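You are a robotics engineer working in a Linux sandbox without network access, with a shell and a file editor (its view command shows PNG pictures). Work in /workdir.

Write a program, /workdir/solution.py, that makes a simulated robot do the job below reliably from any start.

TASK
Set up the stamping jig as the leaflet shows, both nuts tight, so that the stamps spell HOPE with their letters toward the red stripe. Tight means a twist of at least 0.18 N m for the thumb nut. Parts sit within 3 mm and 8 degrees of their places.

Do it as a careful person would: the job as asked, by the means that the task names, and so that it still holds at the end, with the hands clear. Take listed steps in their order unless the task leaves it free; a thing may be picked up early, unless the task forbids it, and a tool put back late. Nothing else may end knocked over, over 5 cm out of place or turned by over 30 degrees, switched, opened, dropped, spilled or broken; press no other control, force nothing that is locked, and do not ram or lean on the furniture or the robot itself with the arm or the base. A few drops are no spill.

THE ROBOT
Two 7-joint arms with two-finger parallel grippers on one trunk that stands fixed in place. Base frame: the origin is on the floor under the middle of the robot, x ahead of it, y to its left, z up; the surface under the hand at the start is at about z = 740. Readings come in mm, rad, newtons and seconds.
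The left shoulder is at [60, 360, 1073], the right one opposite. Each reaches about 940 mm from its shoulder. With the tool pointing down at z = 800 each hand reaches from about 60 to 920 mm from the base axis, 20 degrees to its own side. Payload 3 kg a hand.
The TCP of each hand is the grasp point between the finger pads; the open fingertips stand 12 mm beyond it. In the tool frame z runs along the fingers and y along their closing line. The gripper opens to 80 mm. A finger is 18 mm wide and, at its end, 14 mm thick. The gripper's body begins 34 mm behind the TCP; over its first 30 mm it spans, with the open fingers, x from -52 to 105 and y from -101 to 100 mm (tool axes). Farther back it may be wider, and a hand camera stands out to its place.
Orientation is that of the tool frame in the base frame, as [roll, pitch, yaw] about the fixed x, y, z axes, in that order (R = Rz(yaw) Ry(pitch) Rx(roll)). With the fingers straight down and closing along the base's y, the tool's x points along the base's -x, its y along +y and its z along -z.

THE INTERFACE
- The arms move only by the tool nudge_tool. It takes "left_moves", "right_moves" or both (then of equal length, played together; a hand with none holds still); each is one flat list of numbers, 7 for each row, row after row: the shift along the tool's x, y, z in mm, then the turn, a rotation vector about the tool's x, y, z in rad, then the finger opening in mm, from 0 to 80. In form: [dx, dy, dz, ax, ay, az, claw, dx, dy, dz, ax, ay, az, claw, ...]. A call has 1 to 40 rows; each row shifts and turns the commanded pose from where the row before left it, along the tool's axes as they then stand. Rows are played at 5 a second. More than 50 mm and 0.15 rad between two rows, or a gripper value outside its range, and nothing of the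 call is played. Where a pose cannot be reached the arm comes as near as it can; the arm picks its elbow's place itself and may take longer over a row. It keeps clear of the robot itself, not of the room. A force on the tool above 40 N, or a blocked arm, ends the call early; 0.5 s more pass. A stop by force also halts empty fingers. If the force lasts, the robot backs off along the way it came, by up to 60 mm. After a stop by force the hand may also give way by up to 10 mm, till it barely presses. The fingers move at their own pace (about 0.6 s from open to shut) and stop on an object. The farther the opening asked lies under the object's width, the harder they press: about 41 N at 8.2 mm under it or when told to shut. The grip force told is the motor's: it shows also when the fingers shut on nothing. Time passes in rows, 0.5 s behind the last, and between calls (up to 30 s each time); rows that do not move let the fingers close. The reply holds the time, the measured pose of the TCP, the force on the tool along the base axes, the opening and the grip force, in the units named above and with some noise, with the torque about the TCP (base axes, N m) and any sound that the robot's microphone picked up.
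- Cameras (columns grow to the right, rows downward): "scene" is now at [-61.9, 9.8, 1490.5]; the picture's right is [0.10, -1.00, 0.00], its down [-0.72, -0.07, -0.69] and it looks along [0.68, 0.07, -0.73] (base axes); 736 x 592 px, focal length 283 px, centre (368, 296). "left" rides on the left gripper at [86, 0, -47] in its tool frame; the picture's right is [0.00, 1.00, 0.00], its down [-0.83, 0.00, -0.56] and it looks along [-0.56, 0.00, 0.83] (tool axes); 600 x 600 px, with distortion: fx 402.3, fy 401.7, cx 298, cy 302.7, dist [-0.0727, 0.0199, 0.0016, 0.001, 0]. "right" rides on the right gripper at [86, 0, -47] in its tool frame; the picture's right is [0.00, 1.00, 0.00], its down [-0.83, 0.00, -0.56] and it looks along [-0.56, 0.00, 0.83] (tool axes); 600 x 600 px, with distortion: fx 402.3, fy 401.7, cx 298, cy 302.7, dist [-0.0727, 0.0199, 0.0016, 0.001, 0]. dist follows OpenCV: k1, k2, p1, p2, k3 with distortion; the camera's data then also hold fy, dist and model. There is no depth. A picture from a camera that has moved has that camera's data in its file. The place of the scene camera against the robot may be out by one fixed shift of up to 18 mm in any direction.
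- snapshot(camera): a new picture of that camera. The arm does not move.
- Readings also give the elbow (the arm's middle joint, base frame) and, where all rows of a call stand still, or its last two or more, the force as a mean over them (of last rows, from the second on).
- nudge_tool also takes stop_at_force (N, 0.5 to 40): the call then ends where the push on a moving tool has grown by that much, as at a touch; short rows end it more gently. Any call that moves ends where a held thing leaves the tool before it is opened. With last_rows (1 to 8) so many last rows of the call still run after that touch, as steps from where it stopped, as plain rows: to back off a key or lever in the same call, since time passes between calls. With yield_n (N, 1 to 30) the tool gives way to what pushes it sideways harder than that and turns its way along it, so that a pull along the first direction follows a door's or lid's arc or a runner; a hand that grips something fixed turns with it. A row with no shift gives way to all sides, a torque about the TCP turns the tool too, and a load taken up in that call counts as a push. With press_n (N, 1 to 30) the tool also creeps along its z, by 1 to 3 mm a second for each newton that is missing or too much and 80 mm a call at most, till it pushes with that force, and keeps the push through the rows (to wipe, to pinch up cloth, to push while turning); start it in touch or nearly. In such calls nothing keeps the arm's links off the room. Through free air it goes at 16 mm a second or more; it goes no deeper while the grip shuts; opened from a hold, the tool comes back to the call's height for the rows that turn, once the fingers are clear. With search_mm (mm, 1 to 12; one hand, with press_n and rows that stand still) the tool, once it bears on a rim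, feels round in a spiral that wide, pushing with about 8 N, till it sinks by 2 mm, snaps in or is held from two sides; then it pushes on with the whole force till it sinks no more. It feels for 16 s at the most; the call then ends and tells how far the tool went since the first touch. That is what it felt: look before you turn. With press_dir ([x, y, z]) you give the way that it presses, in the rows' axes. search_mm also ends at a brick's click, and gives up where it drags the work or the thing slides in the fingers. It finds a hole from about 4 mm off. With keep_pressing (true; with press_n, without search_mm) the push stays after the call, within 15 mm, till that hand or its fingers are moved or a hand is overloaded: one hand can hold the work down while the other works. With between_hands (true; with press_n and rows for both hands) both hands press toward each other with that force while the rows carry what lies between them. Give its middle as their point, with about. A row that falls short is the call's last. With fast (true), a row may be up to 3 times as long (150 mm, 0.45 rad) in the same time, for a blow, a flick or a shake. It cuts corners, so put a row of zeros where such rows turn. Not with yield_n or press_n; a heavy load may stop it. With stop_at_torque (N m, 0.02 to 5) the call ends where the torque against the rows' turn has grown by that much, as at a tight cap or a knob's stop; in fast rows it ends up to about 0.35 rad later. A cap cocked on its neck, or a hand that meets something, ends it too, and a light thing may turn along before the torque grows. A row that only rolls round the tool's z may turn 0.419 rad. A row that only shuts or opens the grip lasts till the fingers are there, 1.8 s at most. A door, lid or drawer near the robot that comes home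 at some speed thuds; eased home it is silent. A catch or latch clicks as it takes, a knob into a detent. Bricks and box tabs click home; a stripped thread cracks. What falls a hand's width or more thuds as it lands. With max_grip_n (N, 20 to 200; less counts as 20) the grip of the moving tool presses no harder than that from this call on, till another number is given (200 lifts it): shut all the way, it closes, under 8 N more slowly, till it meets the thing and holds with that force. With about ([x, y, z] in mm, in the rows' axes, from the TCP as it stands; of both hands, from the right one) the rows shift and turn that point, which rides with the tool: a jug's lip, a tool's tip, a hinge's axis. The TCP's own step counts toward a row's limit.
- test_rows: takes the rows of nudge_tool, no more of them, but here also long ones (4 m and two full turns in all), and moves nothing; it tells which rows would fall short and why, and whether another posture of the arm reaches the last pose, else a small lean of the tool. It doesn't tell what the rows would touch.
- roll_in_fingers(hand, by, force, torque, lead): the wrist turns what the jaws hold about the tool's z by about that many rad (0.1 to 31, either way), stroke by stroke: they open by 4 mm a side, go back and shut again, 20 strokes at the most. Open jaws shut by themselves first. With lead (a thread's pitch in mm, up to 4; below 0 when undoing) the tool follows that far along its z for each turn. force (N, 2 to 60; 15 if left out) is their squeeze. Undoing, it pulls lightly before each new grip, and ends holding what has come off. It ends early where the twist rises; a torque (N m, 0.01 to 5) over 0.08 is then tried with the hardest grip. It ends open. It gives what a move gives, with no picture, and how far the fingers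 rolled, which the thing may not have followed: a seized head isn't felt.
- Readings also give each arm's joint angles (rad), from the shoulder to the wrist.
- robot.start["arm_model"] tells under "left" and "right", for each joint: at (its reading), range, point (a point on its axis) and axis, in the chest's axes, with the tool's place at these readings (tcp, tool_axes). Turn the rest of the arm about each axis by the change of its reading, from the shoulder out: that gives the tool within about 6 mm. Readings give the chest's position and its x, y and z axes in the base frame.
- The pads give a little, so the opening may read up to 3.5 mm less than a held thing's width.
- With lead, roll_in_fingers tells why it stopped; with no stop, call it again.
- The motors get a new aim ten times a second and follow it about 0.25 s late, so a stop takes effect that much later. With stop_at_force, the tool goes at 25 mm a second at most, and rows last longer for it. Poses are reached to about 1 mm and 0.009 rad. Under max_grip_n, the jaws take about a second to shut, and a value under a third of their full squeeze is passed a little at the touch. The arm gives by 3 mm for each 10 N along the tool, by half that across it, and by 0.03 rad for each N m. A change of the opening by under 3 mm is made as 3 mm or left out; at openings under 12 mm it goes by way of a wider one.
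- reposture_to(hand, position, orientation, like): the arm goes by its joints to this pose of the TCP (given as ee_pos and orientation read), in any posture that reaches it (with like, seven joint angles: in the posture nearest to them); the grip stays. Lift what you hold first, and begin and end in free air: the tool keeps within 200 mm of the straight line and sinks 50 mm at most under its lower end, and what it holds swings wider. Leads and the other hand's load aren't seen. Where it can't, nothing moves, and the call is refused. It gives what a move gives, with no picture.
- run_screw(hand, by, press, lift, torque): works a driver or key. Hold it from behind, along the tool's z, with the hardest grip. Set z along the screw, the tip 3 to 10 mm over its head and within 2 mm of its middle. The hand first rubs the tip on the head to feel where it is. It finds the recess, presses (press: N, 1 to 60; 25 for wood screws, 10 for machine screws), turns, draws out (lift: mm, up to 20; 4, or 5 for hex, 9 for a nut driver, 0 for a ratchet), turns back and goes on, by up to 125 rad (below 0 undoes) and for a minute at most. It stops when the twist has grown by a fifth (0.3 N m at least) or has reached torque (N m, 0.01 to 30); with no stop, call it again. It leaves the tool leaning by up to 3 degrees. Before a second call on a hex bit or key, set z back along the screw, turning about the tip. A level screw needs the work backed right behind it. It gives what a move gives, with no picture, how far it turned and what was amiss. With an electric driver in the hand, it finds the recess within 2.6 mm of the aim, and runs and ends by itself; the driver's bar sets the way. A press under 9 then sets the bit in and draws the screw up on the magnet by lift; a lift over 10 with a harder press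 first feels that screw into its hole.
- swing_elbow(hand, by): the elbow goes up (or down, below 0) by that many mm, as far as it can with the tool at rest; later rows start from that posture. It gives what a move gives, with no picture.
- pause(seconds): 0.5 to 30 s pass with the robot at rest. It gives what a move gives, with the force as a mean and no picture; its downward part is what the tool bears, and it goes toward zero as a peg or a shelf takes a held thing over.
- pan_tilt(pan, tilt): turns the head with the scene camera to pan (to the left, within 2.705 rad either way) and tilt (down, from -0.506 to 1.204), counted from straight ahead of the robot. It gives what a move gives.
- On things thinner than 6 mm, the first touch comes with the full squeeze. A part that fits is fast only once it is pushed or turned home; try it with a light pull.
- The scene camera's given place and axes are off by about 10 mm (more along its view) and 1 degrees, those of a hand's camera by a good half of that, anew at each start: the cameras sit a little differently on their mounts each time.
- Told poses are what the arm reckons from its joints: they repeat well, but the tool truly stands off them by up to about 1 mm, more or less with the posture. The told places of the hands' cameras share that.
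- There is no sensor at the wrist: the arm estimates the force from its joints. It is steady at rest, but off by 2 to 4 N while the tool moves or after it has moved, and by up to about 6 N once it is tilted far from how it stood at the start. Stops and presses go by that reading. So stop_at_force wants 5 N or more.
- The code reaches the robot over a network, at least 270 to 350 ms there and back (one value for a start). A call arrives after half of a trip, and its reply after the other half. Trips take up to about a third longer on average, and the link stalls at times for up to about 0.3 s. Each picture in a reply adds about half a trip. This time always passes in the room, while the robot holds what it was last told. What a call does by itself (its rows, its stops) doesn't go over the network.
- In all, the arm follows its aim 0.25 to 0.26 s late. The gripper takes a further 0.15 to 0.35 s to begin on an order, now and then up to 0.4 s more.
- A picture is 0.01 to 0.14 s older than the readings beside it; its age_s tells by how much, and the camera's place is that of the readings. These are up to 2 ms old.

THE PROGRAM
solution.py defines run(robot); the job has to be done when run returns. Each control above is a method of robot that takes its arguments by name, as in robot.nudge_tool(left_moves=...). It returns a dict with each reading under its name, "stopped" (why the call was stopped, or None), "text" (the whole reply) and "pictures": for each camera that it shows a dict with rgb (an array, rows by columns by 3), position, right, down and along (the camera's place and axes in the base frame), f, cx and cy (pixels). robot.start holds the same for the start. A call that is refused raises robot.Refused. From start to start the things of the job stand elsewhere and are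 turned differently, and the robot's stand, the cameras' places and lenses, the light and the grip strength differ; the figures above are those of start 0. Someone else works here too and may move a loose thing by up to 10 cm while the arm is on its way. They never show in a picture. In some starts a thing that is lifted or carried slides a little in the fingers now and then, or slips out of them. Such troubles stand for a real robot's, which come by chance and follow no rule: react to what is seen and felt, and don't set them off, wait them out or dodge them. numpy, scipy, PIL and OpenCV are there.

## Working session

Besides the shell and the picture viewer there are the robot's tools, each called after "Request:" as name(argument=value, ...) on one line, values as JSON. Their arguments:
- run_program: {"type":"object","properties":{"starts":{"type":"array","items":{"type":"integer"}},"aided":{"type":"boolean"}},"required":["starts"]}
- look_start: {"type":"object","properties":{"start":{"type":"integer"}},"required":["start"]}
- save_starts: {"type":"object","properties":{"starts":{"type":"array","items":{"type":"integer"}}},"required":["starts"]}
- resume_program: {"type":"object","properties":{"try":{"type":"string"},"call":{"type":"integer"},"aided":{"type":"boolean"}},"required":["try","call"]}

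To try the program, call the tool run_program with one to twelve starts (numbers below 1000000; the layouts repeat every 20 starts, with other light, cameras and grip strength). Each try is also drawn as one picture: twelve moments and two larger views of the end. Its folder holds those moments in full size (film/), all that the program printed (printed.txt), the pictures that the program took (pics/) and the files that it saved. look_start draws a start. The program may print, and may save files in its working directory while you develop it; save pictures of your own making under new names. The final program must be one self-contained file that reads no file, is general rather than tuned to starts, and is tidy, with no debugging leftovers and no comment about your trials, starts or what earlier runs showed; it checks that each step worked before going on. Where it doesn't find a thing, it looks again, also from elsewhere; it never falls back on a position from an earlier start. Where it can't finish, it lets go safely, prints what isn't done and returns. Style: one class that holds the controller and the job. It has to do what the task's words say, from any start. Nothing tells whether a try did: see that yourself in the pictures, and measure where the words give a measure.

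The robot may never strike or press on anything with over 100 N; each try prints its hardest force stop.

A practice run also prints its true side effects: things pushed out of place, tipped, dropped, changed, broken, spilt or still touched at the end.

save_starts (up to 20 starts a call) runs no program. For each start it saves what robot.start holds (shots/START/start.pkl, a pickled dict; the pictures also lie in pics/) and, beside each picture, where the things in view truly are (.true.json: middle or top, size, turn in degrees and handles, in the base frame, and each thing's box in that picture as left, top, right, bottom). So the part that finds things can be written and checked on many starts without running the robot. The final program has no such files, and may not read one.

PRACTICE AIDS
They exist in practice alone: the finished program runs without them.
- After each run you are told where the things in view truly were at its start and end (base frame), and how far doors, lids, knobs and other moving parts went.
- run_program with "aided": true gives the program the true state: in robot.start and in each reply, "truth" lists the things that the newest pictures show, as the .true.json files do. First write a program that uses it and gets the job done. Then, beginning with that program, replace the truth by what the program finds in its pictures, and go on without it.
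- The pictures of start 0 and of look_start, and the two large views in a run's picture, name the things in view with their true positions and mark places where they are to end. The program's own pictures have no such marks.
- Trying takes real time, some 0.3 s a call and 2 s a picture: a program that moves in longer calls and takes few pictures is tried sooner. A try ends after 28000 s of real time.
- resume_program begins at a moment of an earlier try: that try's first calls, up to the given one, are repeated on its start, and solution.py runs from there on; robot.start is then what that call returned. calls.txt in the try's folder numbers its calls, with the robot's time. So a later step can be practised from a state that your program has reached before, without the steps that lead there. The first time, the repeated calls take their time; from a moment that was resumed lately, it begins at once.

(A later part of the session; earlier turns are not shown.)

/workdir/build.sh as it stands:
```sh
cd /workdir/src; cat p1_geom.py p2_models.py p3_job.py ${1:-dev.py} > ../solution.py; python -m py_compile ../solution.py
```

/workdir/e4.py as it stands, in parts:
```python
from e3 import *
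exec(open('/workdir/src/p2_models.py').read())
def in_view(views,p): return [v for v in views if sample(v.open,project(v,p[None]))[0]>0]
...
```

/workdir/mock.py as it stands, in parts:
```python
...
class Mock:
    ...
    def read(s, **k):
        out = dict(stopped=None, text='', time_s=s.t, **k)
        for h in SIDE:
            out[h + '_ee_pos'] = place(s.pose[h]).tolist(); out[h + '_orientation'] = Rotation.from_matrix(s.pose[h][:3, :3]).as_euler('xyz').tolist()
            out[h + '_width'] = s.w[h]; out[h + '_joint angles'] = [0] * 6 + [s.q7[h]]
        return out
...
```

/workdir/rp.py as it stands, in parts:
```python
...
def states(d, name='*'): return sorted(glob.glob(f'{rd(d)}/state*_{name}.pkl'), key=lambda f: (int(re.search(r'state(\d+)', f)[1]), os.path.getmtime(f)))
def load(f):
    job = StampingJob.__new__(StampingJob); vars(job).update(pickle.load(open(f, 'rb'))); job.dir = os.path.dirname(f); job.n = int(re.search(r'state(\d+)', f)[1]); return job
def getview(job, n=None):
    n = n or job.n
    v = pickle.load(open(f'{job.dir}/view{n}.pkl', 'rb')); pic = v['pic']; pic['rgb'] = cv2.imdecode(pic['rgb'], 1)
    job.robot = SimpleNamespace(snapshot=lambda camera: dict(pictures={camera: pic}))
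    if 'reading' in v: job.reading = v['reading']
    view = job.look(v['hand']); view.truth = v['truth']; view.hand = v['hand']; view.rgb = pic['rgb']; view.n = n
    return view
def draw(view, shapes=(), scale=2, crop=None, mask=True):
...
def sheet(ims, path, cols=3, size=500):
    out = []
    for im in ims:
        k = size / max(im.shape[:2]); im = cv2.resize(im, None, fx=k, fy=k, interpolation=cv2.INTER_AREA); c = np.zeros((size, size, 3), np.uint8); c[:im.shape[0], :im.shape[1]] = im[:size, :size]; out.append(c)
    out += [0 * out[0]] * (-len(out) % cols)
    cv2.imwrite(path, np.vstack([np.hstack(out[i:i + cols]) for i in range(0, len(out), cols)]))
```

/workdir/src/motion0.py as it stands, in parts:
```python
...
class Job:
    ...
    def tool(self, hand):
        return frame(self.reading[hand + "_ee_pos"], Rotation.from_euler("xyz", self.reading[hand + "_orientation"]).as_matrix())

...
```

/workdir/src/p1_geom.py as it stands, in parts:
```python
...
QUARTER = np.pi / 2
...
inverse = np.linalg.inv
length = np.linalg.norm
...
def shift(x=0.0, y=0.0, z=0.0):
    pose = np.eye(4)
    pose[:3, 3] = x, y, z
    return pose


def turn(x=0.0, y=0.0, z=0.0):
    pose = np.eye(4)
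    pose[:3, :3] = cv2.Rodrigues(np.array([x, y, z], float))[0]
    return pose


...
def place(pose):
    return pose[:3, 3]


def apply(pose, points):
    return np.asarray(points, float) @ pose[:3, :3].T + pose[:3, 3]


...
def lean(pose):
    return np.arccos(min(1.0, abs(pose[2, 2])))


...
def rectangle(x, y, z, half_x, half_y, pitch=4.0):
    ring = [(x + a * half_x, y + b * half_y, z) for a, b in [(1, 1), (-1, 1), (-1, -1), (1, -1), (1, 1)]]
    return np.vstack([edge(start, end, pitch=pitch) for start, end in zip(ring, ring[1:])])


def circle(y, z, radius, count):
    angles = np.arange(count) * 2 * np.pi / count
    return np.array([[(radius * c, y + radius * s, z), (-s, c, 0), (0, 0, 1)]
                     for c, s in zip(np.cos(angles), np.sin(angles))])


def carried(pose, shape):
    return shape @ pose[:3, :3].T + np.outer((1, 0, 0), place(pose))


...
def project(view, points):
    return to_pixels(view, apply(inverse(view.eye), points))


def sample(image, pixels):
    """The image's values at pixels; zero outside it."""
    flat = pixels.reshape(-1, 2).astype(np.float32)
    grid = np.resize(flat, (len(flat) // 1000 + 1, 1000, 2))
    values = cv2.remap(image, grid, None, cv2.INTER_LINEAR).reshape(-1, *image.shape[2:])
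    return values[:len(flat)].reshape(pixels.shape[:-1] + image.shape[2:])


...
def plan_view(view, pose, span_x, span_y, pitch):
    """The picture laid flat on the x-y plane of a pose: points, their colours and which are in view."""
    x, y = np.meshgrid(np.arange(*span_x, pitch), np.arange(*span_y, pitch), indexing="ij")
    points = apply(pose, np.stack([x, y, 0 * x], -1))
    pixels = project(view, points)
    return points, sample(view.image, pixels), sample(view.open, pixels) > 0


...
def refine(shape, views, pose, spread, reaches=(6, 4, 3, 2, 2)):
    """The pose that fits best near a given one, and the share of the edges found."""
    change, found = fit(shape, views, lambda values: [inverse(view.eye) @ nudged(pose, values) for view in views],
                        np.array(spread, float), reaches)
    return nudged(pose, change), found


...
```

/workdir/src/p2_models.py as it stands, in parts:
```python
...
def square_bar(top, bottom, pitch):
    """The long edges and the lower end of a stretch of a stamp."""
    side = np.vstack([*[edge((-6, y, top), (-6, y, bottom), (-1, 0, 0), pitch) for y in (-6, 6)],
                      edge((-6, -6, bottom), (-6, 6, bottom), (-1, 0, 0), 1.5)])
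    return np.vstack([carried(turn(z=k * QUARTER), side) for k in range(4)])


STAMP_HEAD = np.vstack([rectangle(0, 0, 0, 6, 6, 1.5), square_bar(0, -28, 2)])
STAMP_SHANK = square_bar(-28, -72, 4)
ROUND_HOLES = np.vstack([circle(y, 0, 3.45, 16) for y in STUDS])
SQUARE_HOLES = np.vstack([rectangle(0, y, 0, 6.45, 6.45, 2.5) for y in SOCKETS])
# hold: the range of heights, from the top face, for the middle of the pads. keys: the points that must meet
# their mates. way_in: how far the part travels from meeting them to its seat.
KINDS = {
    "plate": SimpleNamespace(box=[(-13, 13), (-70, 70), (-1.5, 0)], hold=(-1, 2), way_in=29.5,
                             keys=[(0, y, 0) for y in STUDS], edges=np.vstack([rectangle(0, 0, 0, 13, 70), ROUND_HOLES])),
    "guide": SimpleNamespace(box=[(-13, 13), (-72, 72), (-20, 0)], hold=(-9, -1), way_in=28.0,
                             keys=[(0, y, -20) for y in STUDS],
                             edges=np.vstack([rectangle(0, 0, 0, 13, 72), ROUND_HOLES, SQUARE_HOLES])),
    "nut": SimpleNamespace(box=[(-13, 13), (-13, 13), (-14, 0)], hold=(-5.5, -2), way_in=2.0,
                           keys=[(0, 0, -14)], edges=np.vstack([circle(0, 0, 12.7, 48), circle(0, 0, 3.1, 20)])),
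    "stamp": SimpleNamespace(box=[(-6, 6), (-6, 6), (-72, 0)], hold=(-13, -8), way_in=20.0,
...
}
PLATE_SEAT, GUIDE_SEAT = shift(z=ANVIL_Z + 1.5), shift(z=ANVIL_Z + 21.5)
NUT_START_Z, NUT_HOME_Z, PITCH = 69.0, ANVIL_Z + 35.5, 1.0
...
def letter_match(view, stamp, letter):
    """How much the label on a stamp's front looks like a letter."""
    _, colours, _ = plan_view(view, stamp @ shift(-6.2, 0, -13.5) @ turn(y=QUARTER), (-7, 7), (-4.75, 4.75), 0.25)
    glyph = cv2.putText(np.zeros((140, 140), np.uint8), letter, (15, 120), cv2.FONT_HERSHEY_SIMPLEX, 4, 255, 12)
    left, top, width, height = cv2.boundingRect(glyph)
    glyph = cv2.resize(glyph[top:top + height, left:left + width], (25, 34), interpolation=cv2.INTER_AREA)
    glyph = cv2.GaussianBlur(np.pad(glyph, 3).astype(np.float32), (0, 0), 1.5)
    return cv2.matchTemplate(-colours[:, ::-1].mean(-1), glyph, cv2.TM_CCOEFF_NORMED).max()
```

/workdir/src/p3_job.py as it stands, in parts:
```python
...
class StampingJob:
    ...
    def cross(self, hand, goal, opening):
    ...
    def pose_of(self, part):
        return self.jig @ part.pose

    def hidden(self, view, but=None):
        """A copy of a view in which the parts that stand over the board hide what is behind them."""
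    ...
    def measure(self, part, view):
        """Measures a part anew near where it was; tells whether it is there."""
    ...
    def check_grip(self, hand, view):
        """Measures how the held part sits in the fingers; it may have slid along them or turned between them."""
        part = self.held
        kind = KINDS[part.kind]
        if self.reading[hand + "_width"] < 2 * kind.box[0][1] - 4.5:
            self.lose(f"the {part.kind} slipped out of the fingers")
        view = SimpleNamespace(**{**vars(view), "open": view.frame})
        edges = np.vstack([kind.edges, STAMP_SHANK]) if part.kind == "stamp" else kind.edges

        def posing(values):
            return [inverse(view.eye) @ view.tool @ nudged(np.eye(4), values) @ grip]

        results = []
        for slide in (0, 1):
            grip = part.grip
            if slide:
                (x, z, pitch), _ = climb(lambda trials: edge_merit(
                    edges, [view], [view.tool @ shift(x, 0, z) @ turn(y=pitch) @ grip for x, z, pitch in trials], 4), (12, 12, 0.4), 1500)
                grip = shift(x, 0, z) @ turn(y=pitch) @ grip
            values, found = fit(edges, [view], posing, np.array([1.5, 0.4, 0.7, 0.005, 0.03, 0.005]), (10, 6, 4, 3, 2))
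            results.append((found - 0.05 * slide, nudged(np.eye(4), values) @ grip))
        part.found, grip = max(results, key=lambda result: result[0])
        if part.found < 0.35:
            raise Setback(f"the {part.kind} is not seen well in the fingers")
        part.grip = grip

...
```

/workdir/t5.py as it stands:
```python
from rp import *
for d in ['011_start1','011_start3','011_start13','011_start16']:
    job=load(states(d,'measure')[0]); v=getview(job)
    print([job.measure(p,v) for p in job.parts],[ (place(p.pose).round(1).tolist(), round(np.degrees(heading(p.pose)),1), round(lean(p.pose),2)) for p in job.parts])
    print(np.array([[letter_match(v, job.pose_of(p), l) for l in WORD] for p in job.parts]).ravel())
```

```bash
cd /workdir && python - <<'E'
p='src/p2_models.py'; s=open(p).read()
s=s.replace('''STAMP_HEAD = np.vstack([rectangle(0, 0, 0, 6, 6, 1.5), square_bar(0, -28, 2)])''','''LETTER_FACE = shift(-6.1, 0, -13.5) @ turn(y=-QUARTER)
STAMP_HEAD = np.vstack([rectangle(0, 0, 0, 6, 6, 1.5), square_bar(0, -28, 2), carried(LETTER_FACE, rectangle(0, 0, 0, 8, 5, 2))])''')
s=s.replace('''plan_view(view, stamp @ shift(-6.2, 0, -13.5) @ turn(y=QUARTER), (-7, 7)''','''plan_view(view, stamp @ LETTER_FACE, (-7, 7)''').replace('-colours[:, ::-1].mean(-1)','-colours[::-1, ::-1].mean(-1)')
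open(p,'w').write(s)
E
python t5.py | sed 's/np.float64//g; s/np.True_/T/g'; sh build.sh
```

```text
[T, T, T, T] [([67.1, -123.9, 70.5], (-0.7), (0.0)), ([65.1, -165.2, 71.8], (0.2), (0.0)), ([65.6, -204.7, 71.8], (-4.8), (0.0)), ([65.4, -245.3, 71.4], (0.1), (0.0))]
[0.45 0.8  0.46 0.15 0.55 0.5  0.72 0.88 0.95 0.42 0.64 0.29 0.64 0.47 0.97 0.58]
[T, T, T, T] [([65.1, -124.5, 71.4], (0.4), (0.0)), ([64.4, -165.2, 71.8], (0.9), (0.0)), ([65.0, -204.8, 71.7], (2.2), (0.0)), ([64.3, -244.9, 71.7], (-0.1), (0.0))]
[0.45 0.82 0.5  0.13 0.52 0.51 0.69 0.9  0.96 0.38 0.61 0.26 0.63 0.48 0.95 0.54]
[T, T, T, T] [([65.5, -124.7, 71.7], (-0.4), (0.0)), ([65.7, -165.2, 71.9], (-0.0), (0.0)), ([64.5, -204.9, 72.0], (1.6), (0.0)), ([65.0, -245.4, 71.6], (0.4), (0.0))]
[0.48 0.82 0.49 0.15 0.53 0.48 0.71 0.9  0.95 0.41 0.62 0.28 0.65 0.49 0.96 0.56]
[T, T, T, T] [([65.9, -124.5, 71.4], (0.5), (0.0)), ([65.5, -165.1, 71.7], (-0.7), (0.0)), ([65.9, -205.0, 71.6], (0.7), (0.0)), ([65.9, -245.4, 71.6], (0.3), (0.0))]
[0.45 0.81 0.5  0.13 0.54 0.51 0.71 0.9  0.96 0.39 0.62 0.27 0.65 0.46 0.95 0.56]
```

Request:
run_program(starts=[1,3,6,7], aided=true)

```text
start 1: the program ran to its end; ended at 220 s after 110 calls; force stops 0; side effects: stamp nut0 is still touched; picture: runs/012_start1/film.png
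truly, at the start (base frame, mm): brass name plate middle [562.0, 240.0, 760.0], turned -90.0 degrees; stamp guide middle [632.0, 240.0, 759.0], turned -90.0 degrees; blue letter stamp middle [652.0, -155.0, 785.0], turned -90.0 degrees; yellow letter stamp middle [652.0, -75.0, 785.0], turned -90.0 degrees; green letter stamp middle [652.0, -195.0, 785.0], turned -90.0 degrees; orange letter stamp middle [652.0, -115.0, 785.0], turned -90.0 degrees; thumb nut middle [696.0, -147.0, 756.0], turned 71.0 degrees; thumb nut middle [599.0, -166.0, 756.0], turned 28.0 degrees; stamping jig middle [587.0, 50.0, 777.0], turned -90.0 degrees; stamping jig leaflet middle [862.0, 46.0, 873.0], turned -89.0 degrees; brown job board middle [617.0, 50.0, 755.0], turned -90.0 degrees
truly, at the end (base frame, mm): brass name plate middle [586.0, 50.0, 778.0], turned -90.0 degrees; stamp guide middle [587.0, 50.0, 788.0], turned -90.0 degrees; blue letter stamp middle [652.0, -155.0, 785.0], turned -90.0 degrees; yellow letter stamp middle [652.0, -75.0, 785.0], turned -90.0 degrees; green letter stamp middle [652.0, -195.0, 785.0], turned -90.0 degrees; orange letter stamp middle [652.0, -115.0, 785.0], turned -90.0 degrees; thumb nut middle [584.0, -7.0, 816.0], turned 25.0 degrees; thumb nut middle [599.0, -166.0, 756.0], turned 28.0 degrees; stamping jig middle [587.0, 50.0, 777.0], turned -90.0 degrees; brown job board middle [617.0, 50.0, 755.0], turned -90.0 degrees; stamping jig leaflet middle [862.0, 46.0, 873.0], turned -89.0 degrees
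truly, parts that move: teal mailer left inner wall turns from 90 (shut) to 0 (open) degrees: -0 at the start, -0 to -0 on the way, -0 at the end; teal mailer left wall top turns from 90 (shut) to 0 (open) degrees: -0 at the start, -0 to -0 on the way, -0 at the end; teal mailer left outer wall turns from 90 (shut) to 0 (open) degrees: -0 at the start, -0 to -0 on the way, -0 at the end; teal mailer left back ear turns from 90 (shut) to 0 (open) degrees: 0 at the start, 0 to 0 on the way, 0 at the end; teal mailer left front ear turns from 90 (shut) to 0 (open) degrees: -0 at the start, -0 to -0 on the way, -0 at the end; teal mailer left lid wing turns from 90 (shut) to 0 (open) degrees: 0 at the start, 0 to 0 on the way, 0 at the end
EXC Setback('the nut has not caught the thread')

start 3: the program ran to its end; ended at 144 s after 68 calls; force stops 0; side effects: none; picture: runs/012_start3/film.png
truly, at the start (base frame, mm): brass name plate middle [612.0, 240.0, 760.0], turned -90.0 degrees; stamp guide middle [682.0, 240.0, 759.0], turned -90.0 degrees; blue letter stamp middle [702.0, -155.0, 785.0], turned -90.0 degrees; yellow letter stamp middle [702.0, -75.0, 785.0], turned -90.0 degrees; green letter stamp middle [702.0, -195.0, 785.0], turned -90.0 degrees; orange letter stamp middle [702.0, -115.0, 785.0], turned -90.0 degrees; thumb nut middle [560.0, 175.0, 756.0], turned -107.0 degrees; thumb nut middle [595.0, -137.0, 756.0], turned -144.0 degrees; stamping jig middle [637.0, 50.0, 777.0], turned -90.0 degrees; brown job board middle [667.0, 50.0, 755.0], turned -90.0 degrees
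truly, at the end (base frame, mm): brass name plate middle [637.0, 49.0, 778.0], turned -90.0 degrees; stamp guide middle [740.0, 210.0, 759.0], turned -90.0 degrees; blue letter stamp middle [702.0, -155.0, 785.0], turned -90.0 degrees; yellow letter stamp middle [702.0, -75.0, 785.0], turned -90.0 degrees; green letter stamp middle [702.0, -195.0, 785.0], turned -90.0 degrees; orange letter stamp middle [702.0, -115.0, 785.0], turned -90.0 degrees; thumb nut middle [560.0, 175.0, 756.0], turned -107.0 degrees; thumb nut middle [595.0, -137.0, 756.0], turned -144.0 degrees; stamping jig middle [637.0, 50.0, 777.0], turned -90.0 degrees; brown job board middle [667.0, 50.0, 755.0], turned -90.0 degrees; stamping jig leaflet middle [914.0, 103.0, 873.0], turned -90.0 degrees; pendant box middle [522.0, -560.0, 749.0], turned -86.0 degrees; teal mailer left inner wall middle [432.0, -586.0, 741.0], turned to -0.0 degrees (shut 90.0, open 0.0); teal mailer left wall top middle [432.0, -615.0, 741.0], turned to -0.0 degrees (shut 90.0, open 0.0); wax tin middle [612.0, -560.0, 748.0], turned -90.0 degrees; teal mailer left outer wall middle [432.0, -645.0, 741.0], turned to -0.0 degrees (shut 90.0, open 0.0)
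truly, parts that move: teal mailer left inner wall turns from 90 (shut) to 0 (open) degrees: -0 at the start, -0 to -0 on the way, -0 at the end; teal mailer left wall top turns from 90 (shut) to 0 (open) degrees: -0 at the start, -0 to -0 on the way, -0 at the end; teal mailer left outer wall turns from 90 (shut) to 0 (open) degrees: -0 at the start, -0 to -0 on the way, -0 at the end; teal mailer left front ear turns from 90 (shut) to 0 (open) degrees: -0 at the start, -0 to -0 on the way, -0 at the end; teal mailer left back ear turns from 90 (shut) to 0 (open) degrees: 0 at the start, 0 to 0 on the way, 0 at the end; teal mailer left lid wing turns from 90 (shut) to 0 (open) degrees: 0 at the start, 0 to 0 on the way, 0 at the end
EXC Setback('the guide is not where it was')

start 6: the program ran to its end; ended at 214 s after 110 calls; force stops 0; side effects: stamp nut0 is still touched; picture: runs/012_start6/film.png
truly, at the start (base frame, mm): brass name plate middle [612.0, 240.0, 760.0], turned -90.0 degrees; stamp guide middle [682.0, 240.0, 759.0], turned -90.0 degrees; blue letter stamp middle [702.0, -155.0, 785.0], turned -90.0 degrees; yellow letter stamp middle [702.0, -75.0, 785.0], turned -90.0 degrees; green letter stamp middle [702.0, -195.0, 785.0], turned -90.0 degrees; orange letter stamp middle [702.0, -115.0, 785.0], turned -90.0 degrees; thumb nut middle [569.0, 133.0, 756.0], turned -175.0 degrees; thumb nut middle [642.0, -224.0, 756.0], turned -127.0 degrees; stamping jig middle [637.0, 50.0, 777.0], turned -90.0 degrees; brown job board middle [667.0, 50.0, 755.0], turned -90.0 degrees; stamping jig leaflet middle [912.0, 170.0, 873.0], turned -84.0 degrees; wax tin middle [612.0, -560.0, 748.0], turned -90.0 degrees
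truly, at the end (base frame, mm): brass name plate middle [636.0, 50.0, 778.0], turned -90.0 degrees; stamp guide middle [637.0, 51.0, 788.0], turned -90.0 degrees; blue letter stamp middle [702.0, -155.0, 785.0], turned -90.0 degrees; yellow letter stamp middle [702.0, -75.0, 785.0], turned -90.0 degrees; green letter stamp middle [702.0, -195.0, 785.0], turned -90.0 degrees; orange letter stamp middle [702.0, -115.0, 785.0], turned -90.0 degrees; thumb nut middle [635.0, -7.0, 816.0], turned 129.0 degrees; thumb nut middle [642.0, -224.0, 756.0], turned -127.0 degrees; stamping jig middle [637.0, 50.0, 777.0], turned -90.0 degrees; brown job board middle [667.0, 50.0, 755.0], turned -90.0 degrees; stamping jig leaflet middle [912.0, 170.0, 873.0], turned -84.0 degrees
truly, parts that move: teal mailer left inner wall turns from 90 (shut) to 0 (open) degrees: -0 at the start, -0 to -0 on the way, -0 at the end; teal mailer left wall top turns from 90 (shut) to 0 (open) degrees: -0 at the start, -0 to -0 on the way, -0 at the end; teal mailer left outer wall turns from 90 (shut) to 0 (open) degrees: -0 at the start, -0 to -0 on the way, -0 at the end; teal mailer left front ear turns from 90 (shut) to 0 (open) degrees: -0 at the start, -0 to -0 on the way, -0 at the end; teal mailer left back ear turns from 90 (shut) to 0 (open) degrees: 0 at the start, 0 to 0 on the way, 0 at the end; teal mailer left lid wing turns from 90 (shut) to 0 (open) degrees: 0 at the start, 0 to 0 on the way, 0 at the end
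EXC Setback('the nut has not caught the thread')

start 7: the program ran to its end; ended at 233 s after 122 calls; force stops 0; side effects: stamp nut1 is still touched; picture: runs/012_start7/film.png
truly, at the start (base frame, mm): brass name plate middle [562.0, 240.0, 760.0], turned -90.0 degrees; stamp guide middle [632.0, 240.0, 759.0], turned -90.0 degrees; blue letter stamp middle [652.0, -155.0, 785.0], turned -90.0 degrees; yellow letter stamp middle [652.0, -75.0, 785.0], turned -90.0 degrees; green letter stamp middle [652.0, -195.0, 785.0], turned -90.0 degrees; orange letter stamp middle [652.0, -115.0, 785.0], turned -90.0 degrees; thumb nut middle [528.0, -107.0, 756.0], turned 142.0 degrees; thumb nut middle [611.0, -189.0, 756.0], turned -31.0 degrees; stamping jig middle [587.0, 50.0, 777.0], turned -90.0 degrees; brown job board middle [617.0, 50.0, 755.0], turned -90.0 degrees; stamping jig leaflet middle [880.0, 119.0, 873.0], turned -81.0 degrees
truly, at the end (base frame, mm): brass name plate middle [588.0, 50.0, 778.0], turned -90.0 degrees; stamp guide middle [587.0, 50.0, 788.0], turned -90.0 degrees; blue letter stamp middle [652.0, -155.0, 785.0], turned -90.0 degrees; yellow letter stamp middle [652.0, -75.0, 785.0], turned -90.0 degrees; green letter stamp middle [652.0, -195.0, 785.0], turned -90.0 degrees; orange letter stamp middle [652.0, -115.0, 785.0], turned -90.0 degrees; thumb nut middle [528.0, -107.0, 756.0], turned 142.0 degrees; thumb nut middle [585.0, -7.0, 814.0], turned 93.0 degrees; stamping jig middle [587.0, 50.0, 777.0], turned -90.0 degrees; brown job board middle [617.0, 50.0, 755.0], turned -90.0 degrees; stamping jig leaflet middle [880.0, 119.0, 873.0], turned -81.0 degrees
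truly, parts that move: teal mailer left inner wall turns from 90 (shut) to 0 (open) degrees: -0 at the start, -0 to -0 on the way, -0 at the end; teal mailer left wall top turns from 90 (shut) to 0 (open) degrees: -0 at the start, -0 to -0 on the way, -0 at the end; teal mailer left outer wall turns from 90 (shut) to 0 (open) degrees: -0 at the start, -0 to -0 on the way, -0 at the end; teal mailer left back ear turns from 90 (shut) to 0 (open) degrees: 0 at the start, 0 to 0 on the way, 0 at the end; teal mailer left front ear turns from 90 (shut) to 0 (open) degrees: -0 at the start, -0 to -0 on the way, -0 at the end; teal mailer left lid wing turns from 90 (shut) to 0 (open) degrees: 0 at the start, 0 to 0 on the way, 0 at the end
EXC Setback('the nut has not caught the thread')
```

```bash
cd /workdir && sed -i 's/ rows/ r/' runs/012_start1/log.txt && grep -v "^ *> \(check_grip\|follow_jig\|settle\|lower_to\|measure\|plan_grasp\)" runs/012_start1/log.txt | sed -n '/mount_part/,/Traceback/p' | sed 's/  */ /g; s/ nudge//; s/cpu0.[0-9]//; s/T\[[^]]*\]//; s/{.stopped in row.*//; s/, /,/g' | grep -v "^ < settle" | cut -c1-190
```

```text
> mount_part(plate<[-25.3 190.3 11.1] yaw180.0 lean0.0>,<[ 0. 0. 29.3] yaw-0.0 lean0.0>,(left,right)) #40
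 < plan_grasp (<[-0. 0. 6.] yaw-90.0 lean0.0>,40.00,11.50) 
 > pick(left,plate<[-25.3 190.3 11.1] yaw-0.0 lean0.0>,<[-0. 0. 6.] yaw-90.0 lean0.0>,40.00) #40
 #41 t98.3 l r18 p[560.7,239.9,810.2] F[-0.3,-1.9,-1.0]  w79.9/0.0 q7 -0.962 
 #42 t100.2 l r3 p[560.7,239.9,810.4] F[-0.2,-2.0,-1.0]  w40.1/0.0 q7 -0.962 
 < measure True plate<[-25. 190.1 11.1] yaw-0.1 lean0.0> ERR[ 0.2 -0. -1. ] tilt0 yaw-90.0 
 #44 t102.3 l r3 p[562.9,240.2,785.9] F[1.4,-2.6,-0.8]  w40.1/0.1 q7 -0.925 
 #45 t103.7 l r2 p[563.0,240.4,786.0] F[1.4,-2.6,-0.8]  w40.1/0.0 q7 -0.925 
 #46 t104.9 l r2 p[562.4,240.1,785.9] F[0.0,0.5,-0.8]  w40.1/0.0 q7 -0.915 
 #47 t107.1 l r6 {'stop_at_force': 6} p[562.2,240.2,765.8] F[0.4,-1.6,0.3]  w40.1/0.1 q7 -0.881 
 < lower_to 0.00 
 #48 t109.0 l r3 p[562.3,240.4,765.8] F[0.5,-1.6,0.2]  w25.0/28.7 q7 -0.881 
 #49 t111.0 l r6 p[561.6,240.3,791.0] F[-0.5,0.2,-1.9]  w25.0/28.6 q7 -0.923 
 #50 t112.4 l r2 p[561.9,240.6,810.6] F[1.2,-2.6,-2.4]  w25.0/29.1 q7 -0.958 
 < check_grip grip [0.04 0.26 5.49] pitch 0.5 roll 0.0 found 0.90 at <[-25.2 190.1 56. ] yaw-0.2 lean0.4> ERR[-0. 0. -1.1] tilt0 yaw-90.0 
 < pick 
 > insert(left,<[ 0. 0. 29.3] yaw-0.0 lean0.0>) #51
 #52 t116.4 l r10 p[587.4,49.8,826.0] F[-1.0,-2.0,-0.8]  w25.0/28.9 q7 -0.684 
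 < check_grip grip [-0. 0.25 5.37] pitch 0.4 roll 0.0 found 0.98 at <[ 0.1 -0.3 71.5] yaw0.1 lean0.2> ERR[ 0.2 -0.5 -0.6] tilt0 yaw-90.0 
 < follow_jig <[586.8 49.9 748.5] yaw-0.1 lean0.0> 
 [-60. 0.53 4.95]],0.30) #53
 #54 t118.6 l r2 p[587.6,50.1,817.5] F[0.6,-1.9,-2.7]  w25.0/28.9 q7 -0.681 
 #55 t119.9 l r2 p[587.6,49.7,816.4] F[-0.1,-0.4,-0.9]  w25.0/29.0 q7 -0.675 
 #56 t121.2 l r2 p[586.5,49.8,816.4] F[-0.9,-1.0,-0.6]  w25.0/29.2 q7 -0.675 
 #57 t126.0 l r18 {'stop_at_force': 6} p[586.5,50.2,783.7] F[0.1,-1.3,-3.0]  w25.0/28.9 q7 -0.651 stopped in row 18 (left hand): the force on the tool changed by as muc 
 < lower_to 3.04 
 < check_grip grip [-0.12 0.24 5.45] pitch 0.4 roll 0.0 found 0.85 at <[-0.3 0.1 29.8] yaw-0.1 lean0.1> ERR[ 0.6 -0. -0.5] tilt0 yaw-90.0 
 < insert 
 > release(left) #58
 #59 t128.6 l r3 p[586.5,50.2,783.8] F[0.0,-1.2,-3.2]  w34.8/0.1 q7 -0.651 
 #60 t130.0 l r3 p[585.9,50.7,828.6] F[-0.6,-2.8,0.1]  w34.8/0.1 q7 -0.688 
 < release 
 < follow_jig <[587.2 49.8 748.5] yaw-0.1 lean0.0> 
 < measure True plate<[-0.5 0.1 29.4] yaw-0.0 lean0.0> ERR[ 0.7 -0.1 -0.8] tilt0 yaw-90.0 
< mount_part cpu1.7
> need(guide) #61
< need (guide<[ 44.6 190.4 20.2] yaw180.0 lean0.0>) 
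> mount_part(guide<[ 44.6 190.4 20.2] yaw180.0 lean0.0>,<[ 0. 0. 49.3] yaw-0.0 lean0.0>,(left,right)) #61
 < plan_grasp (<[-0. 0. -2.] yaw-90.0 lean0.0>,40.00,11.50) 
 > pick(left,guide<[ 44.6 190.4 20.2] yaw-0.0 lean0.0>,<[-0. 0. -2.] yaw-90.0 lean0.0>,40.00) #61
 #62 t133.8 l r10 p[633.4,240.3,812.3] F[0.3,-2.9,2.2]  w34.8/0.1 q7 -1.025 
 #63 t135.7 l r3 p[633.4,240.2,812.2] F[-0.5,-2.0,1.9]  w39.8/0.0 q7 -1.025 
 < measure True guide<[ 44.7 190.3 20.1] yaw-0.0 lean0.0> ERR[ 0.2 0. -0.4] tilt0 yaw-90.0 
 #65 t138.0 l r3 p[632.7,240.7,787.4] F[0.0,-3.3,-2.8]  w39.8/0.0 q7 -0.997 
 #66 t139.3 l r2 p[631.7,239.4,786.5] F[0.3,-1.7,-0.8]  w39.8/0.1 q7 -0.993 
 #67 t140.6 l r2 p[632.8,240.5,786.5] F[3.0,-3.1,-1.1]  w39.8/0.0 q7 -1.011 
 #68 t141.8 l r2 p[631.9,240.2,786.7] F[0.0,-3.2,-2.4]  w39.8/0.0 q7 -0.995 
 #69 t144.0 l r6 {'stop_at_force': 6} p[632.5,240.0,767.5] F[0.0,-1.7,0.1]  w39.8/0.2 q7 -0.965 
 < lower_to 0.85 
 #70 t145.9 l r3 p[632.4,240.1,767.4] F[0.1,-1.6,0.2]  w25.9/28.2 q7 -0.963 
 #71 t147.9 l r6 p[631.9,240.2,792.4] F[-0.1,-0.7,-3.3]  w25.9/29.4 q7 -0.988 
 #72 t149.2 l r2 p[631.9,239.9,811.9] F[-0.6,-2.1,-3.3]  w25.9/29.0 q7 -1.009 
 < check_grip grip [ 0.16 0.27 -1.65] pitch 0.2 roll 0.0 found 0.97 at <[ 44.5 190. 65.1] yaw-0.0 lean0.1> ERR[-0.1 -0.3 -0.4] tilt0 yaw-90.0 
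 < pick 
 > insert(left,<[ 0. 0. 49.3] yaw-0.0 lean0.0>) #73
 #74 t152.7 l r8 p[586.8,49.7,837.0] F[-0.4,-0.8,-2.1]  w25.9/28.8 q7 -0.705 
 < check_grip grip [ 0.17 0.26 -1.64] pitch 0.2 roll 0.1 found 0.97 at <[-0.5 0.2 89.7] yaw-0.0 lean0.1> ERR[-0.3 -0.1 0.2] tilt0 yaw-90.0 
 < follow_jig <[587.1 49.8 748.7] yaw-0.1 lean0.0> 
 [-59.9 0.11 18.15]],0.30) #75
 #76 t155.2 l r2 p[586.9,50.3,828.5] F[0.8,-1.0,-2.3]  w25.9/28.8 q7 -0.698 
 #77 t156.5 l r2 p[587.1,49.3,828.5] F[0.4,-0.9,-1.1]  w25.9/29.1 q7 -0.693 
 #78 t157.8 l r2 p[587.1,49.2,828.0] F[1.1,-2.3,-2.2]  w25.9/29.0 q7 -0.696 
 #79 t159.1 l r2 p[587.0,50.3,828.5] F[1.0,-3.4,-3.4]  w25.9/29.1 q7 -0.698 
 #80 t160.5 l r2 p[587.2,49.1,828.1] F[-0.2,-4.2,-3.7]  w25.9/29.2 q7 -0.696 
 #81 t161.7 l r2 p[586.4,49.7,828.6] F[0.6,-0.6,-3.3]  w25.9/29.3 q7 -0.693 
 #82 t163.1 l r2 p[587.3,49.7,828.6] F[-0.6,-1.8,-3.2]  w25.9/28.9 q7 -0.691 
 #83 t164.4 l r2 p[586.4,49.8,828.1] F[-0.3,-1.4,-2.7]  w25.9/28.9 q7 -0.693 
 #84 t165.7 l r2 p[586.6,49.7,828.3] F[-1.4,-3.2,-2.8]  w25.9/29.3 q7 -0.698 
 #85 t170.5 l r18 {'stop_at_force': 6} p[587.0,49.3,796.7] F[0.0,-3.8,-0.8]  w25.9/29.0 q7 -0.672 stopped in row 18 (left hand): the force on the tool changed by as muc 
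 < lower_to 2.89 
 < check_grip grip [ 0.12 0.25 -1.62] pitch 0.2 roll 0.1 found 0.96 at <[-0.2 -0.8 49.7] yaw-0.0 lean0.1> ERR[-0.1 -1. 0.4] tilt0 yaw-90.0 
 < insert cpu1.8
 > release(left) #86
 #87 t173.7 l r3 p[587.0,49.3,796.6] F[0.0,-3.7,-0.6]  w36.0/0.0 q7 -0.672 
 #88 t175.2 l r3 p[586.3,49.9,841.3] F[-0.1,-2.2,-1.4]  w36.0/0.0 q7 -0.71 
 < release 
 < follow_jig <[587.1 49.5 748.5] yaw-0.1 lean0.0> 
 < measure True guide<[-0.3 -1.5 49.3] yaw0.0 lean0.0> ERR[-0.1 -2. -0.3] tilt0 yaw-90.0 
< mount_part cpu2.9
> mount_nut() #89
 > need(nut) #89
 < need (nut<[ 109.1 -195.6 13.7] yaw-0.0 lean0.0>,nut<[ 11.8 -214.9 14. ] yaw0.1 lean0.0>) 
 < plan_grasp (<[-0. 0. 4.4] yaw-0.0 lean0.0>,37.36,11.17) cpu2.8
 > pick(right,nut<[ 109.1 -195.6 13.7] yaw-0.0 lean0.0>,<[-0. 0. 4.4] yaw-0.0 lean0.0>,37.36) #89
 #90 t183.3 l r18 p[418.2,399.9,1033.3] F[-0.8,-1.6,-1.3]  w36.0/0.0 q7 -0.333 
 #91 t185.6 l r3 p[418.1,399.9,1033.3] F[-0.8,-1.5,-1.3]  w79.9/0.0 q7 -0.335 
 #92 t189.8 r r16 p[696.0,-146.1,811.2] F[0.6,0.4,-0.3]  w79.9/0.0 q7 0.511 
 #93 t191.6 r r3 p[696.0,-146.2,811.4] F[0.7,0.5,-0.2]  w37.2/0.1 q7 0.511 
 < measure True nut<[ 108.2 -195.3 13.9] yaw0.0 lean0.0> ERR[-1. 1. -0.6] tilt0 yaw71.0 
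 #95 t193.8 r r3 p[694.6,-146.4,787.2] F[-0.6,-0.1,-1.3]  w37.2/0.0 q7 0.518 
 #96 t195.9 r r6 {'stop_at_force': 6} p[694.8,-146.4,766.6] F[1.7,1.1,0.9]  w37.2/0.0 q7 0.515 
 < lower_to -0.22 
 #97 t197.7 r r3 p[694.9,-146.6,766.5] F[1.8,0.8,0.9]  w24.7/29.5 q7 0.515 
 #98 t199.8 r r6 p[694.7,-146.6,791.7] F[-0.1,2.0,-1.4]  w24.7/29.1 q7 0.506 
 #99 t201.2 r r2 p[694.7,-146.3,811.7] F[1.9,-0.3,-1.6]  w24.7/28.9 q7 0.499 
 < check_grip grip [0.23 0.34 4.39] pitch 1.5 roll -0.0 found 0.58 at <[ 107.7 -195.4 58.5] yaw0.0 lean1.5> ERR[-1.3 -0.1 -1. ] tilt0 yaw71.0 
 < pick 
 > screw_on(right,nut<[ 108.2 -195.3 13.9] yaw0.0 lean0.0>,<[ 0. -60. 69.] yaw-0.0 lean0.0>) #100
 > insert(right,<[ 0. -60. 69.] yaw89.7 lean0.0>) #100
 #101 t206.1 r r16 p[587.9,-10.0,835.5] F[-0.1,-1.8,0.8]  w24.7/28.6 q7 -0.611 
 < check_grip grip [-3.98 0.53 7.12] pitch 4.1 roll -0.1 found 0.61 at <[ 1.2 -55.3 79.7] yaw89.3 lean2.6> ERR[-0.7 4.5 -3.8] tilt2 yaw161.0 
 < follow_jig <[586.4 50.6 748.4] yaw0.1 lean0.0> 
 #103 t208.3 r r2 p[586.2,-12.7,831.4] F[-0.4,0.6,-0.4]  w24.7/29.3 q7 -0.597 
 #104 t209.6 r r2 p[587.0,-12.6,831.0] F[0.1,0.9,-0.2]  w24.7/28.7 q7 -0.597 
 #105 t211.8 r r5 {'stop_at_force': 6} p[587.6,-12.5,823.8] F[-0.3,0.4,1.1]  w24.7/29.0 q7 -0.593 stopped in row 5 (right hand): the force on the tool changed by as muc 
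 < lower_to 1.46 
 < check_grip grip [-4.19 0.55 6.74] pitch 7.6 roll -0.1 found 0.60 at <[ 1.4 -59.4 68.1] yaw90.0 lean3.4> ERR[-0.1 4.7 -3.5] tilt4 yaw162.0 
 < insert 
 #107 t216.2 r r12 {'press_n': 4,'about': [-4.185681624094361,0.5522968105052174,6.743079850055178]} p[583.1,-6.4,823.2] F[0.9,-1.2,4.9]  w24.7/29.1 q7 1.574 
 < check_grip grip [-3.95 0.56 6.91] pitch 4.6 roll -0.1 found 0.60 at <[ -0.5 -59.5 67.9] yaw-48.0 lean8.2> ERR[ 2.3 -2.8 -3.6] tilt6 yaw25.0 
 #109 t219.2 r r6 {'stop_at_force': 6} p[583.0,-6.5,827.1] F[1.1,-1.0,-2.4]  w24.7/29.1 q7 1.573 
FAST False 4.016081911817537
 < check_grip grip [-4.15 0.54 6.67] pitch 2.5 roll -0.1 found 0.86 at <[ -0.5 -59.8 72. ] yaw-48.0 lean6.2> ERR[ 2.2 -2.9 -2.5] tilt6 yaw25.0 
 ! screw_on: the nut has not caught the thread
! mount_nut: the nut has not caught the thread
Traceback (most recent call last):
```

```bash
cd /workdir && cat > t6.py <<'E'
from rp import *
ims=[]
for d in ['012_start1','012_start6','012_start7']:
    for f in states(d,'check_grip'):
        job=load(f)
        if job.held.kind!='nut': continue
        v=getview(job); g=job.held.grip; job.check_grip(v.hand,v)
        t=min([t for t in v.truth if 'nut' in t['name']],key=lambda t:length(place(v.tool)-t['centre']))
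        if len(ims)%3<2 or 1: ims.append(draw(v,[(KINDS['nut'].edges,v.tool@g),(KINDS['nut'].edges,v.tool@job.held.grip)],4,crop=45,mask=False))
        if job.n>0 and len(ims)%2==0: break
sheet(ims,'v/a.png',3,520)
E
python t6.py
```

```text
(no output)
```

View /workdir/v/a.png

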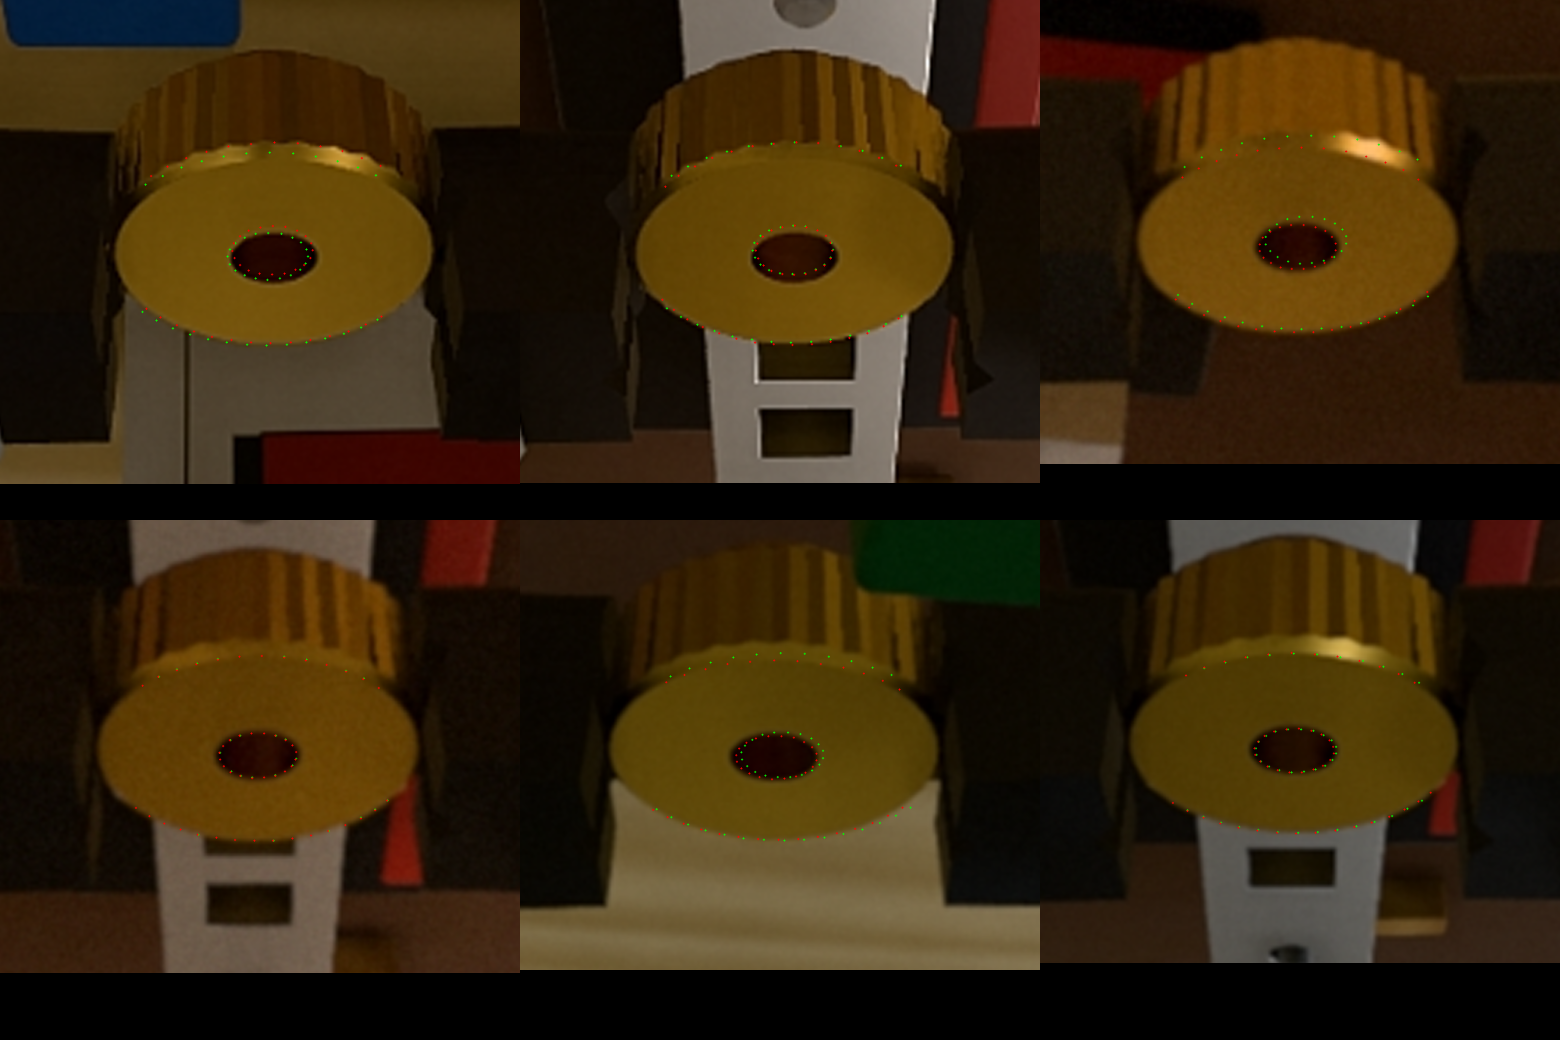

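```bash
cd /workdir && cat > t7.py <<'E'
from rp import *
from scipy.ndimage import gaussian_filter1d
for d in ['012_start1','012_start6','012_start7']:
    for f in states(d,'check_grip'):
        job=load(f)
        if job.held.kind!='nut': continue
        v=getview(job); g=job.held.grip
        t=min([t for t in v.truth if 'nut' in t['name']],key=lambda t:length(place(v.tool)-t['centre']))
        v.open=v.frame
        pose,found=refine(circle(0,0,3.2,24),[v],v.tool@g,(2,2,1e-3,1e-3,1e-3,1e-3),(8,4,3,2))
        out=[]
        # radial edge position of top rim (far side), hole, and silhouette z at the near side
        cam=apply(inverse(pose),place(v.eye)); a0=np.arctan2(cam[1],cam[0])
        def prof(pts):
            c=sample(v.image,project(v,apply(pose,pts)))**2.2; return length(gaussian_filter1d(c,6,axis=-2,order=1),axis=-1)
        r=np.arange(2.4,4.2,.02); rs=[r[prof(np.c_[r*np.cos(a),r*np.sin(a),0*r]).argmax()] for a in a0+np.arange(8)*np.pi/4]
        r=np.arange(11,13.5,.02); ro=[r[prof(np.c_[r*np.cos(a),r*np.sin(a),0*r]).argmax()] for a in a0+np.array([0,.4,-.4,1.57,-1.57,2.2,-2.2,2.7,-2.7,3.14])]
        z=np.arange(-16,-11,.02); zs=[z[prof(np.c_[0*z+13*np.cos(a),0*z+13*np.sin(a),z]).argmax()] for a in a0+np.array([0,.2,-.2,.4,-.4,.7,-.7])]
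        print(d,(apply(pose,(0,0,-7))-t['centre']).round(1),'hole',np.array(rs),'\n  top',np.array(ro),'\n  z',np.array(zs)); break
E
python t7.py
```

```text
012_start1 [-0.9 -0.  -0.7] hole [3.28 3.4  3.34 3.42 3.56 3.36 3.42 3.38] 
  top [13.18 12.16 12.26 12.2  12.14 12.22 12.16 12.22 12.12 12.2 ] 
  z [-15.8  -11.22 -15.8  -11.26 -14.94 -12.76 -12.18]
012_start6 [-0.4  0.2 -0.2] hole [3.38 3.42 3.34 3.46 3.38 3.42 3.32 3.34] 
  top [11.32 12.04 12.2  12.12 12.16 12.16 12.24 12.2  12.34 12.04] 
  z [-14.1  -14.02 -14.06 -15.66 -12.06 -11.2  -11.22]
012_start7 [-0.   0.1  0.8] hole [3.38 3.38 3.38 3.42 3.5  3.46 3.38 3.28] 
  top [12.26 13.   12.24 12.22 12.24 12.16 12.44 12.22 12.26 12.4 ] 
  z [-12.9  -14.94 -14.42 -12.58 -12.82 -12.62 -12.34]
```

```bash
cd /workdir && python - <<'E'
p='src/p2_models.py'; s=open(p).read()
s=s.replace('''STAMP_SHANK = square_bar(-28, -72, 4)
''','''STAMP_SHANK = square_bar(-28, -72, 4)
NUT_FOOT = circle(0, -13.2, 12.9, 40)
NUT_FOOT[:, 2] = np.cross(NUT_FOOT[:, 1], (0, 0, 1))
''')
s=s.replace('''keys=[(0, 0, -14)], edges=np.vstack([circle(0, 0, 12.7, 48), circle(0, 0, 3.1, 20)])),''','''keys=[(0, 0, -14)], edges=np.vstack([circle(0, 0, 12.7, 48), circle(0, 0, 3.3, 20)])),''')
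s=s.replace('''PLATE_SEAT, GUIDE''','''CLOSE_EDGES = {"nut": np.vstack([circle(0, 0, 12.2, 48), circle(0, 0, 3.38, 24), NUT_FOOT]),
               "stamp": np.vstack([STAMP_HEAD, square_bar(-28, -72, 4)])}
PLATE_SEAT, GUIDE''').replace('''STAMP_SHANK = square_bar(-28, -72, 4)
''','')
open(p,'w').write(s)
p='src/p3_job.py'; s=open(p).read()
s=s.replace('''np.vstack([kind.edges, STAMP_SHANK]) if part.kind == "stamp" else kind.edges''','CLOSE_EDGES.get(part.kind, kind.edges)')
open(p,'w').write(s)
E
cat > t6.py <<'E'
from rp import *
ims=[]
for d in ['012_start1','012_start6','012_start7']:
    g=None
    for f in states(d,'check_grip'):
        job=load(f)
        if job.held.kind!='nut': continue
        v=getview(job)
        if g is not None: job.held.grip=g
        job.check_grip(v.hand,v); g=job.held.grip
        t=min([t for t in v.truth if 'nut' in t['name']],key=lambda t:length(place(v.tool)-t['centre']))
        print(d,job.n,place(g),round(job.held.found,2),(apply(v.tool@g,(0,0,-7))-t['centre']).round(1),round(np.degrees(lean(v.tool@g)),1),t['tilt'])
for d in ['012_start1','012_start6','012_start7']:
    for f in states(d,'measure'):
        job=load(f); G=[p for p in job.parts if p.kind=='guide' and p.pose[2,3]>40]
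        if G:
            v=getview(job); g=job.pose_of(G[0]); job.measure(G[0],v); print(place(G[0].pose))
            ims.append(draw(job.hidden(v,G[0]),[(KINDS['guide'].edges,g),(KINDS['guide'].edges,job.pose_of(G[0]))],3,crop=25)); break
sheet(ims,'v/a.png',3,640)
E
python t6.py
```

```text
012_start1 100 [-0.46  0.46  4.17] 0.79 [-0.8 -0.  -0.7] 0.1 0
012_start1 102 [-0.5   0.48  4.19] 0.77 [-0.7  0.6 -0.8] 1.3 2
012_start1 106 [-0.46  0.51  4.2 ] 0.78 [-0.   0.3 -0.7] 3.1 4
012_start1 108 [-0.35  0.46  4.17] 0.81 [-0.4  0.2 -1. ] 5.9 6
012_start1 110 [-0.44  0.46  4.23] 0.84 [-0.4 -0.  -0.3] 6.0 6
012_start6 99 [-1.4  -0.63  1.85] 0.78 [-0.2  0.2 -0.4] 0.1 0
012_start6 101 [-1.49 -0.65  1.9 ] 0.79 [-0.1 -0.1 -0.6] 0.1 0
012_start6 106 [-1.49 -0.64  1.9 ] 0.78 [-0.3 -0.4 -0.6] 0.3 0
012_start6 108 [-1.55 -0.65  1.95] 0.73 [ 0.1 -0.2 -0.8] 1.0 1
012_start6 110 [-1.62 -0.65  1.98] 0.75 [-0.2 -0.1 -0.4] 1.0 1
012_start7 105 [-0.45 -0.63  2.34] 0.74 [0.1 0.1 0.9] 0.2 0
012_start7 107 [-0.55 -0.64  2.4 ] 0.81 [-0.1  0.4  0.4] 1.4 1
012_start7 118 [-0.48 -0.62  2.36] 0.81 [-0.4 -0.3  0.3] 0.2 0
012_start7 120 [-0.43 -0.59  2.33] 0.81 [ 0.2 -0.2  0.3] 1.1 1
012_start7 122 [-0.47 -0.59  2.34] 0.8 [-0.7 -0.2  1.3] 0.8 1
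[-0.25 -1.53 49.26]
[ 0.21  0.47 49.34]
[ 0.48 -0.62 48.99]
```

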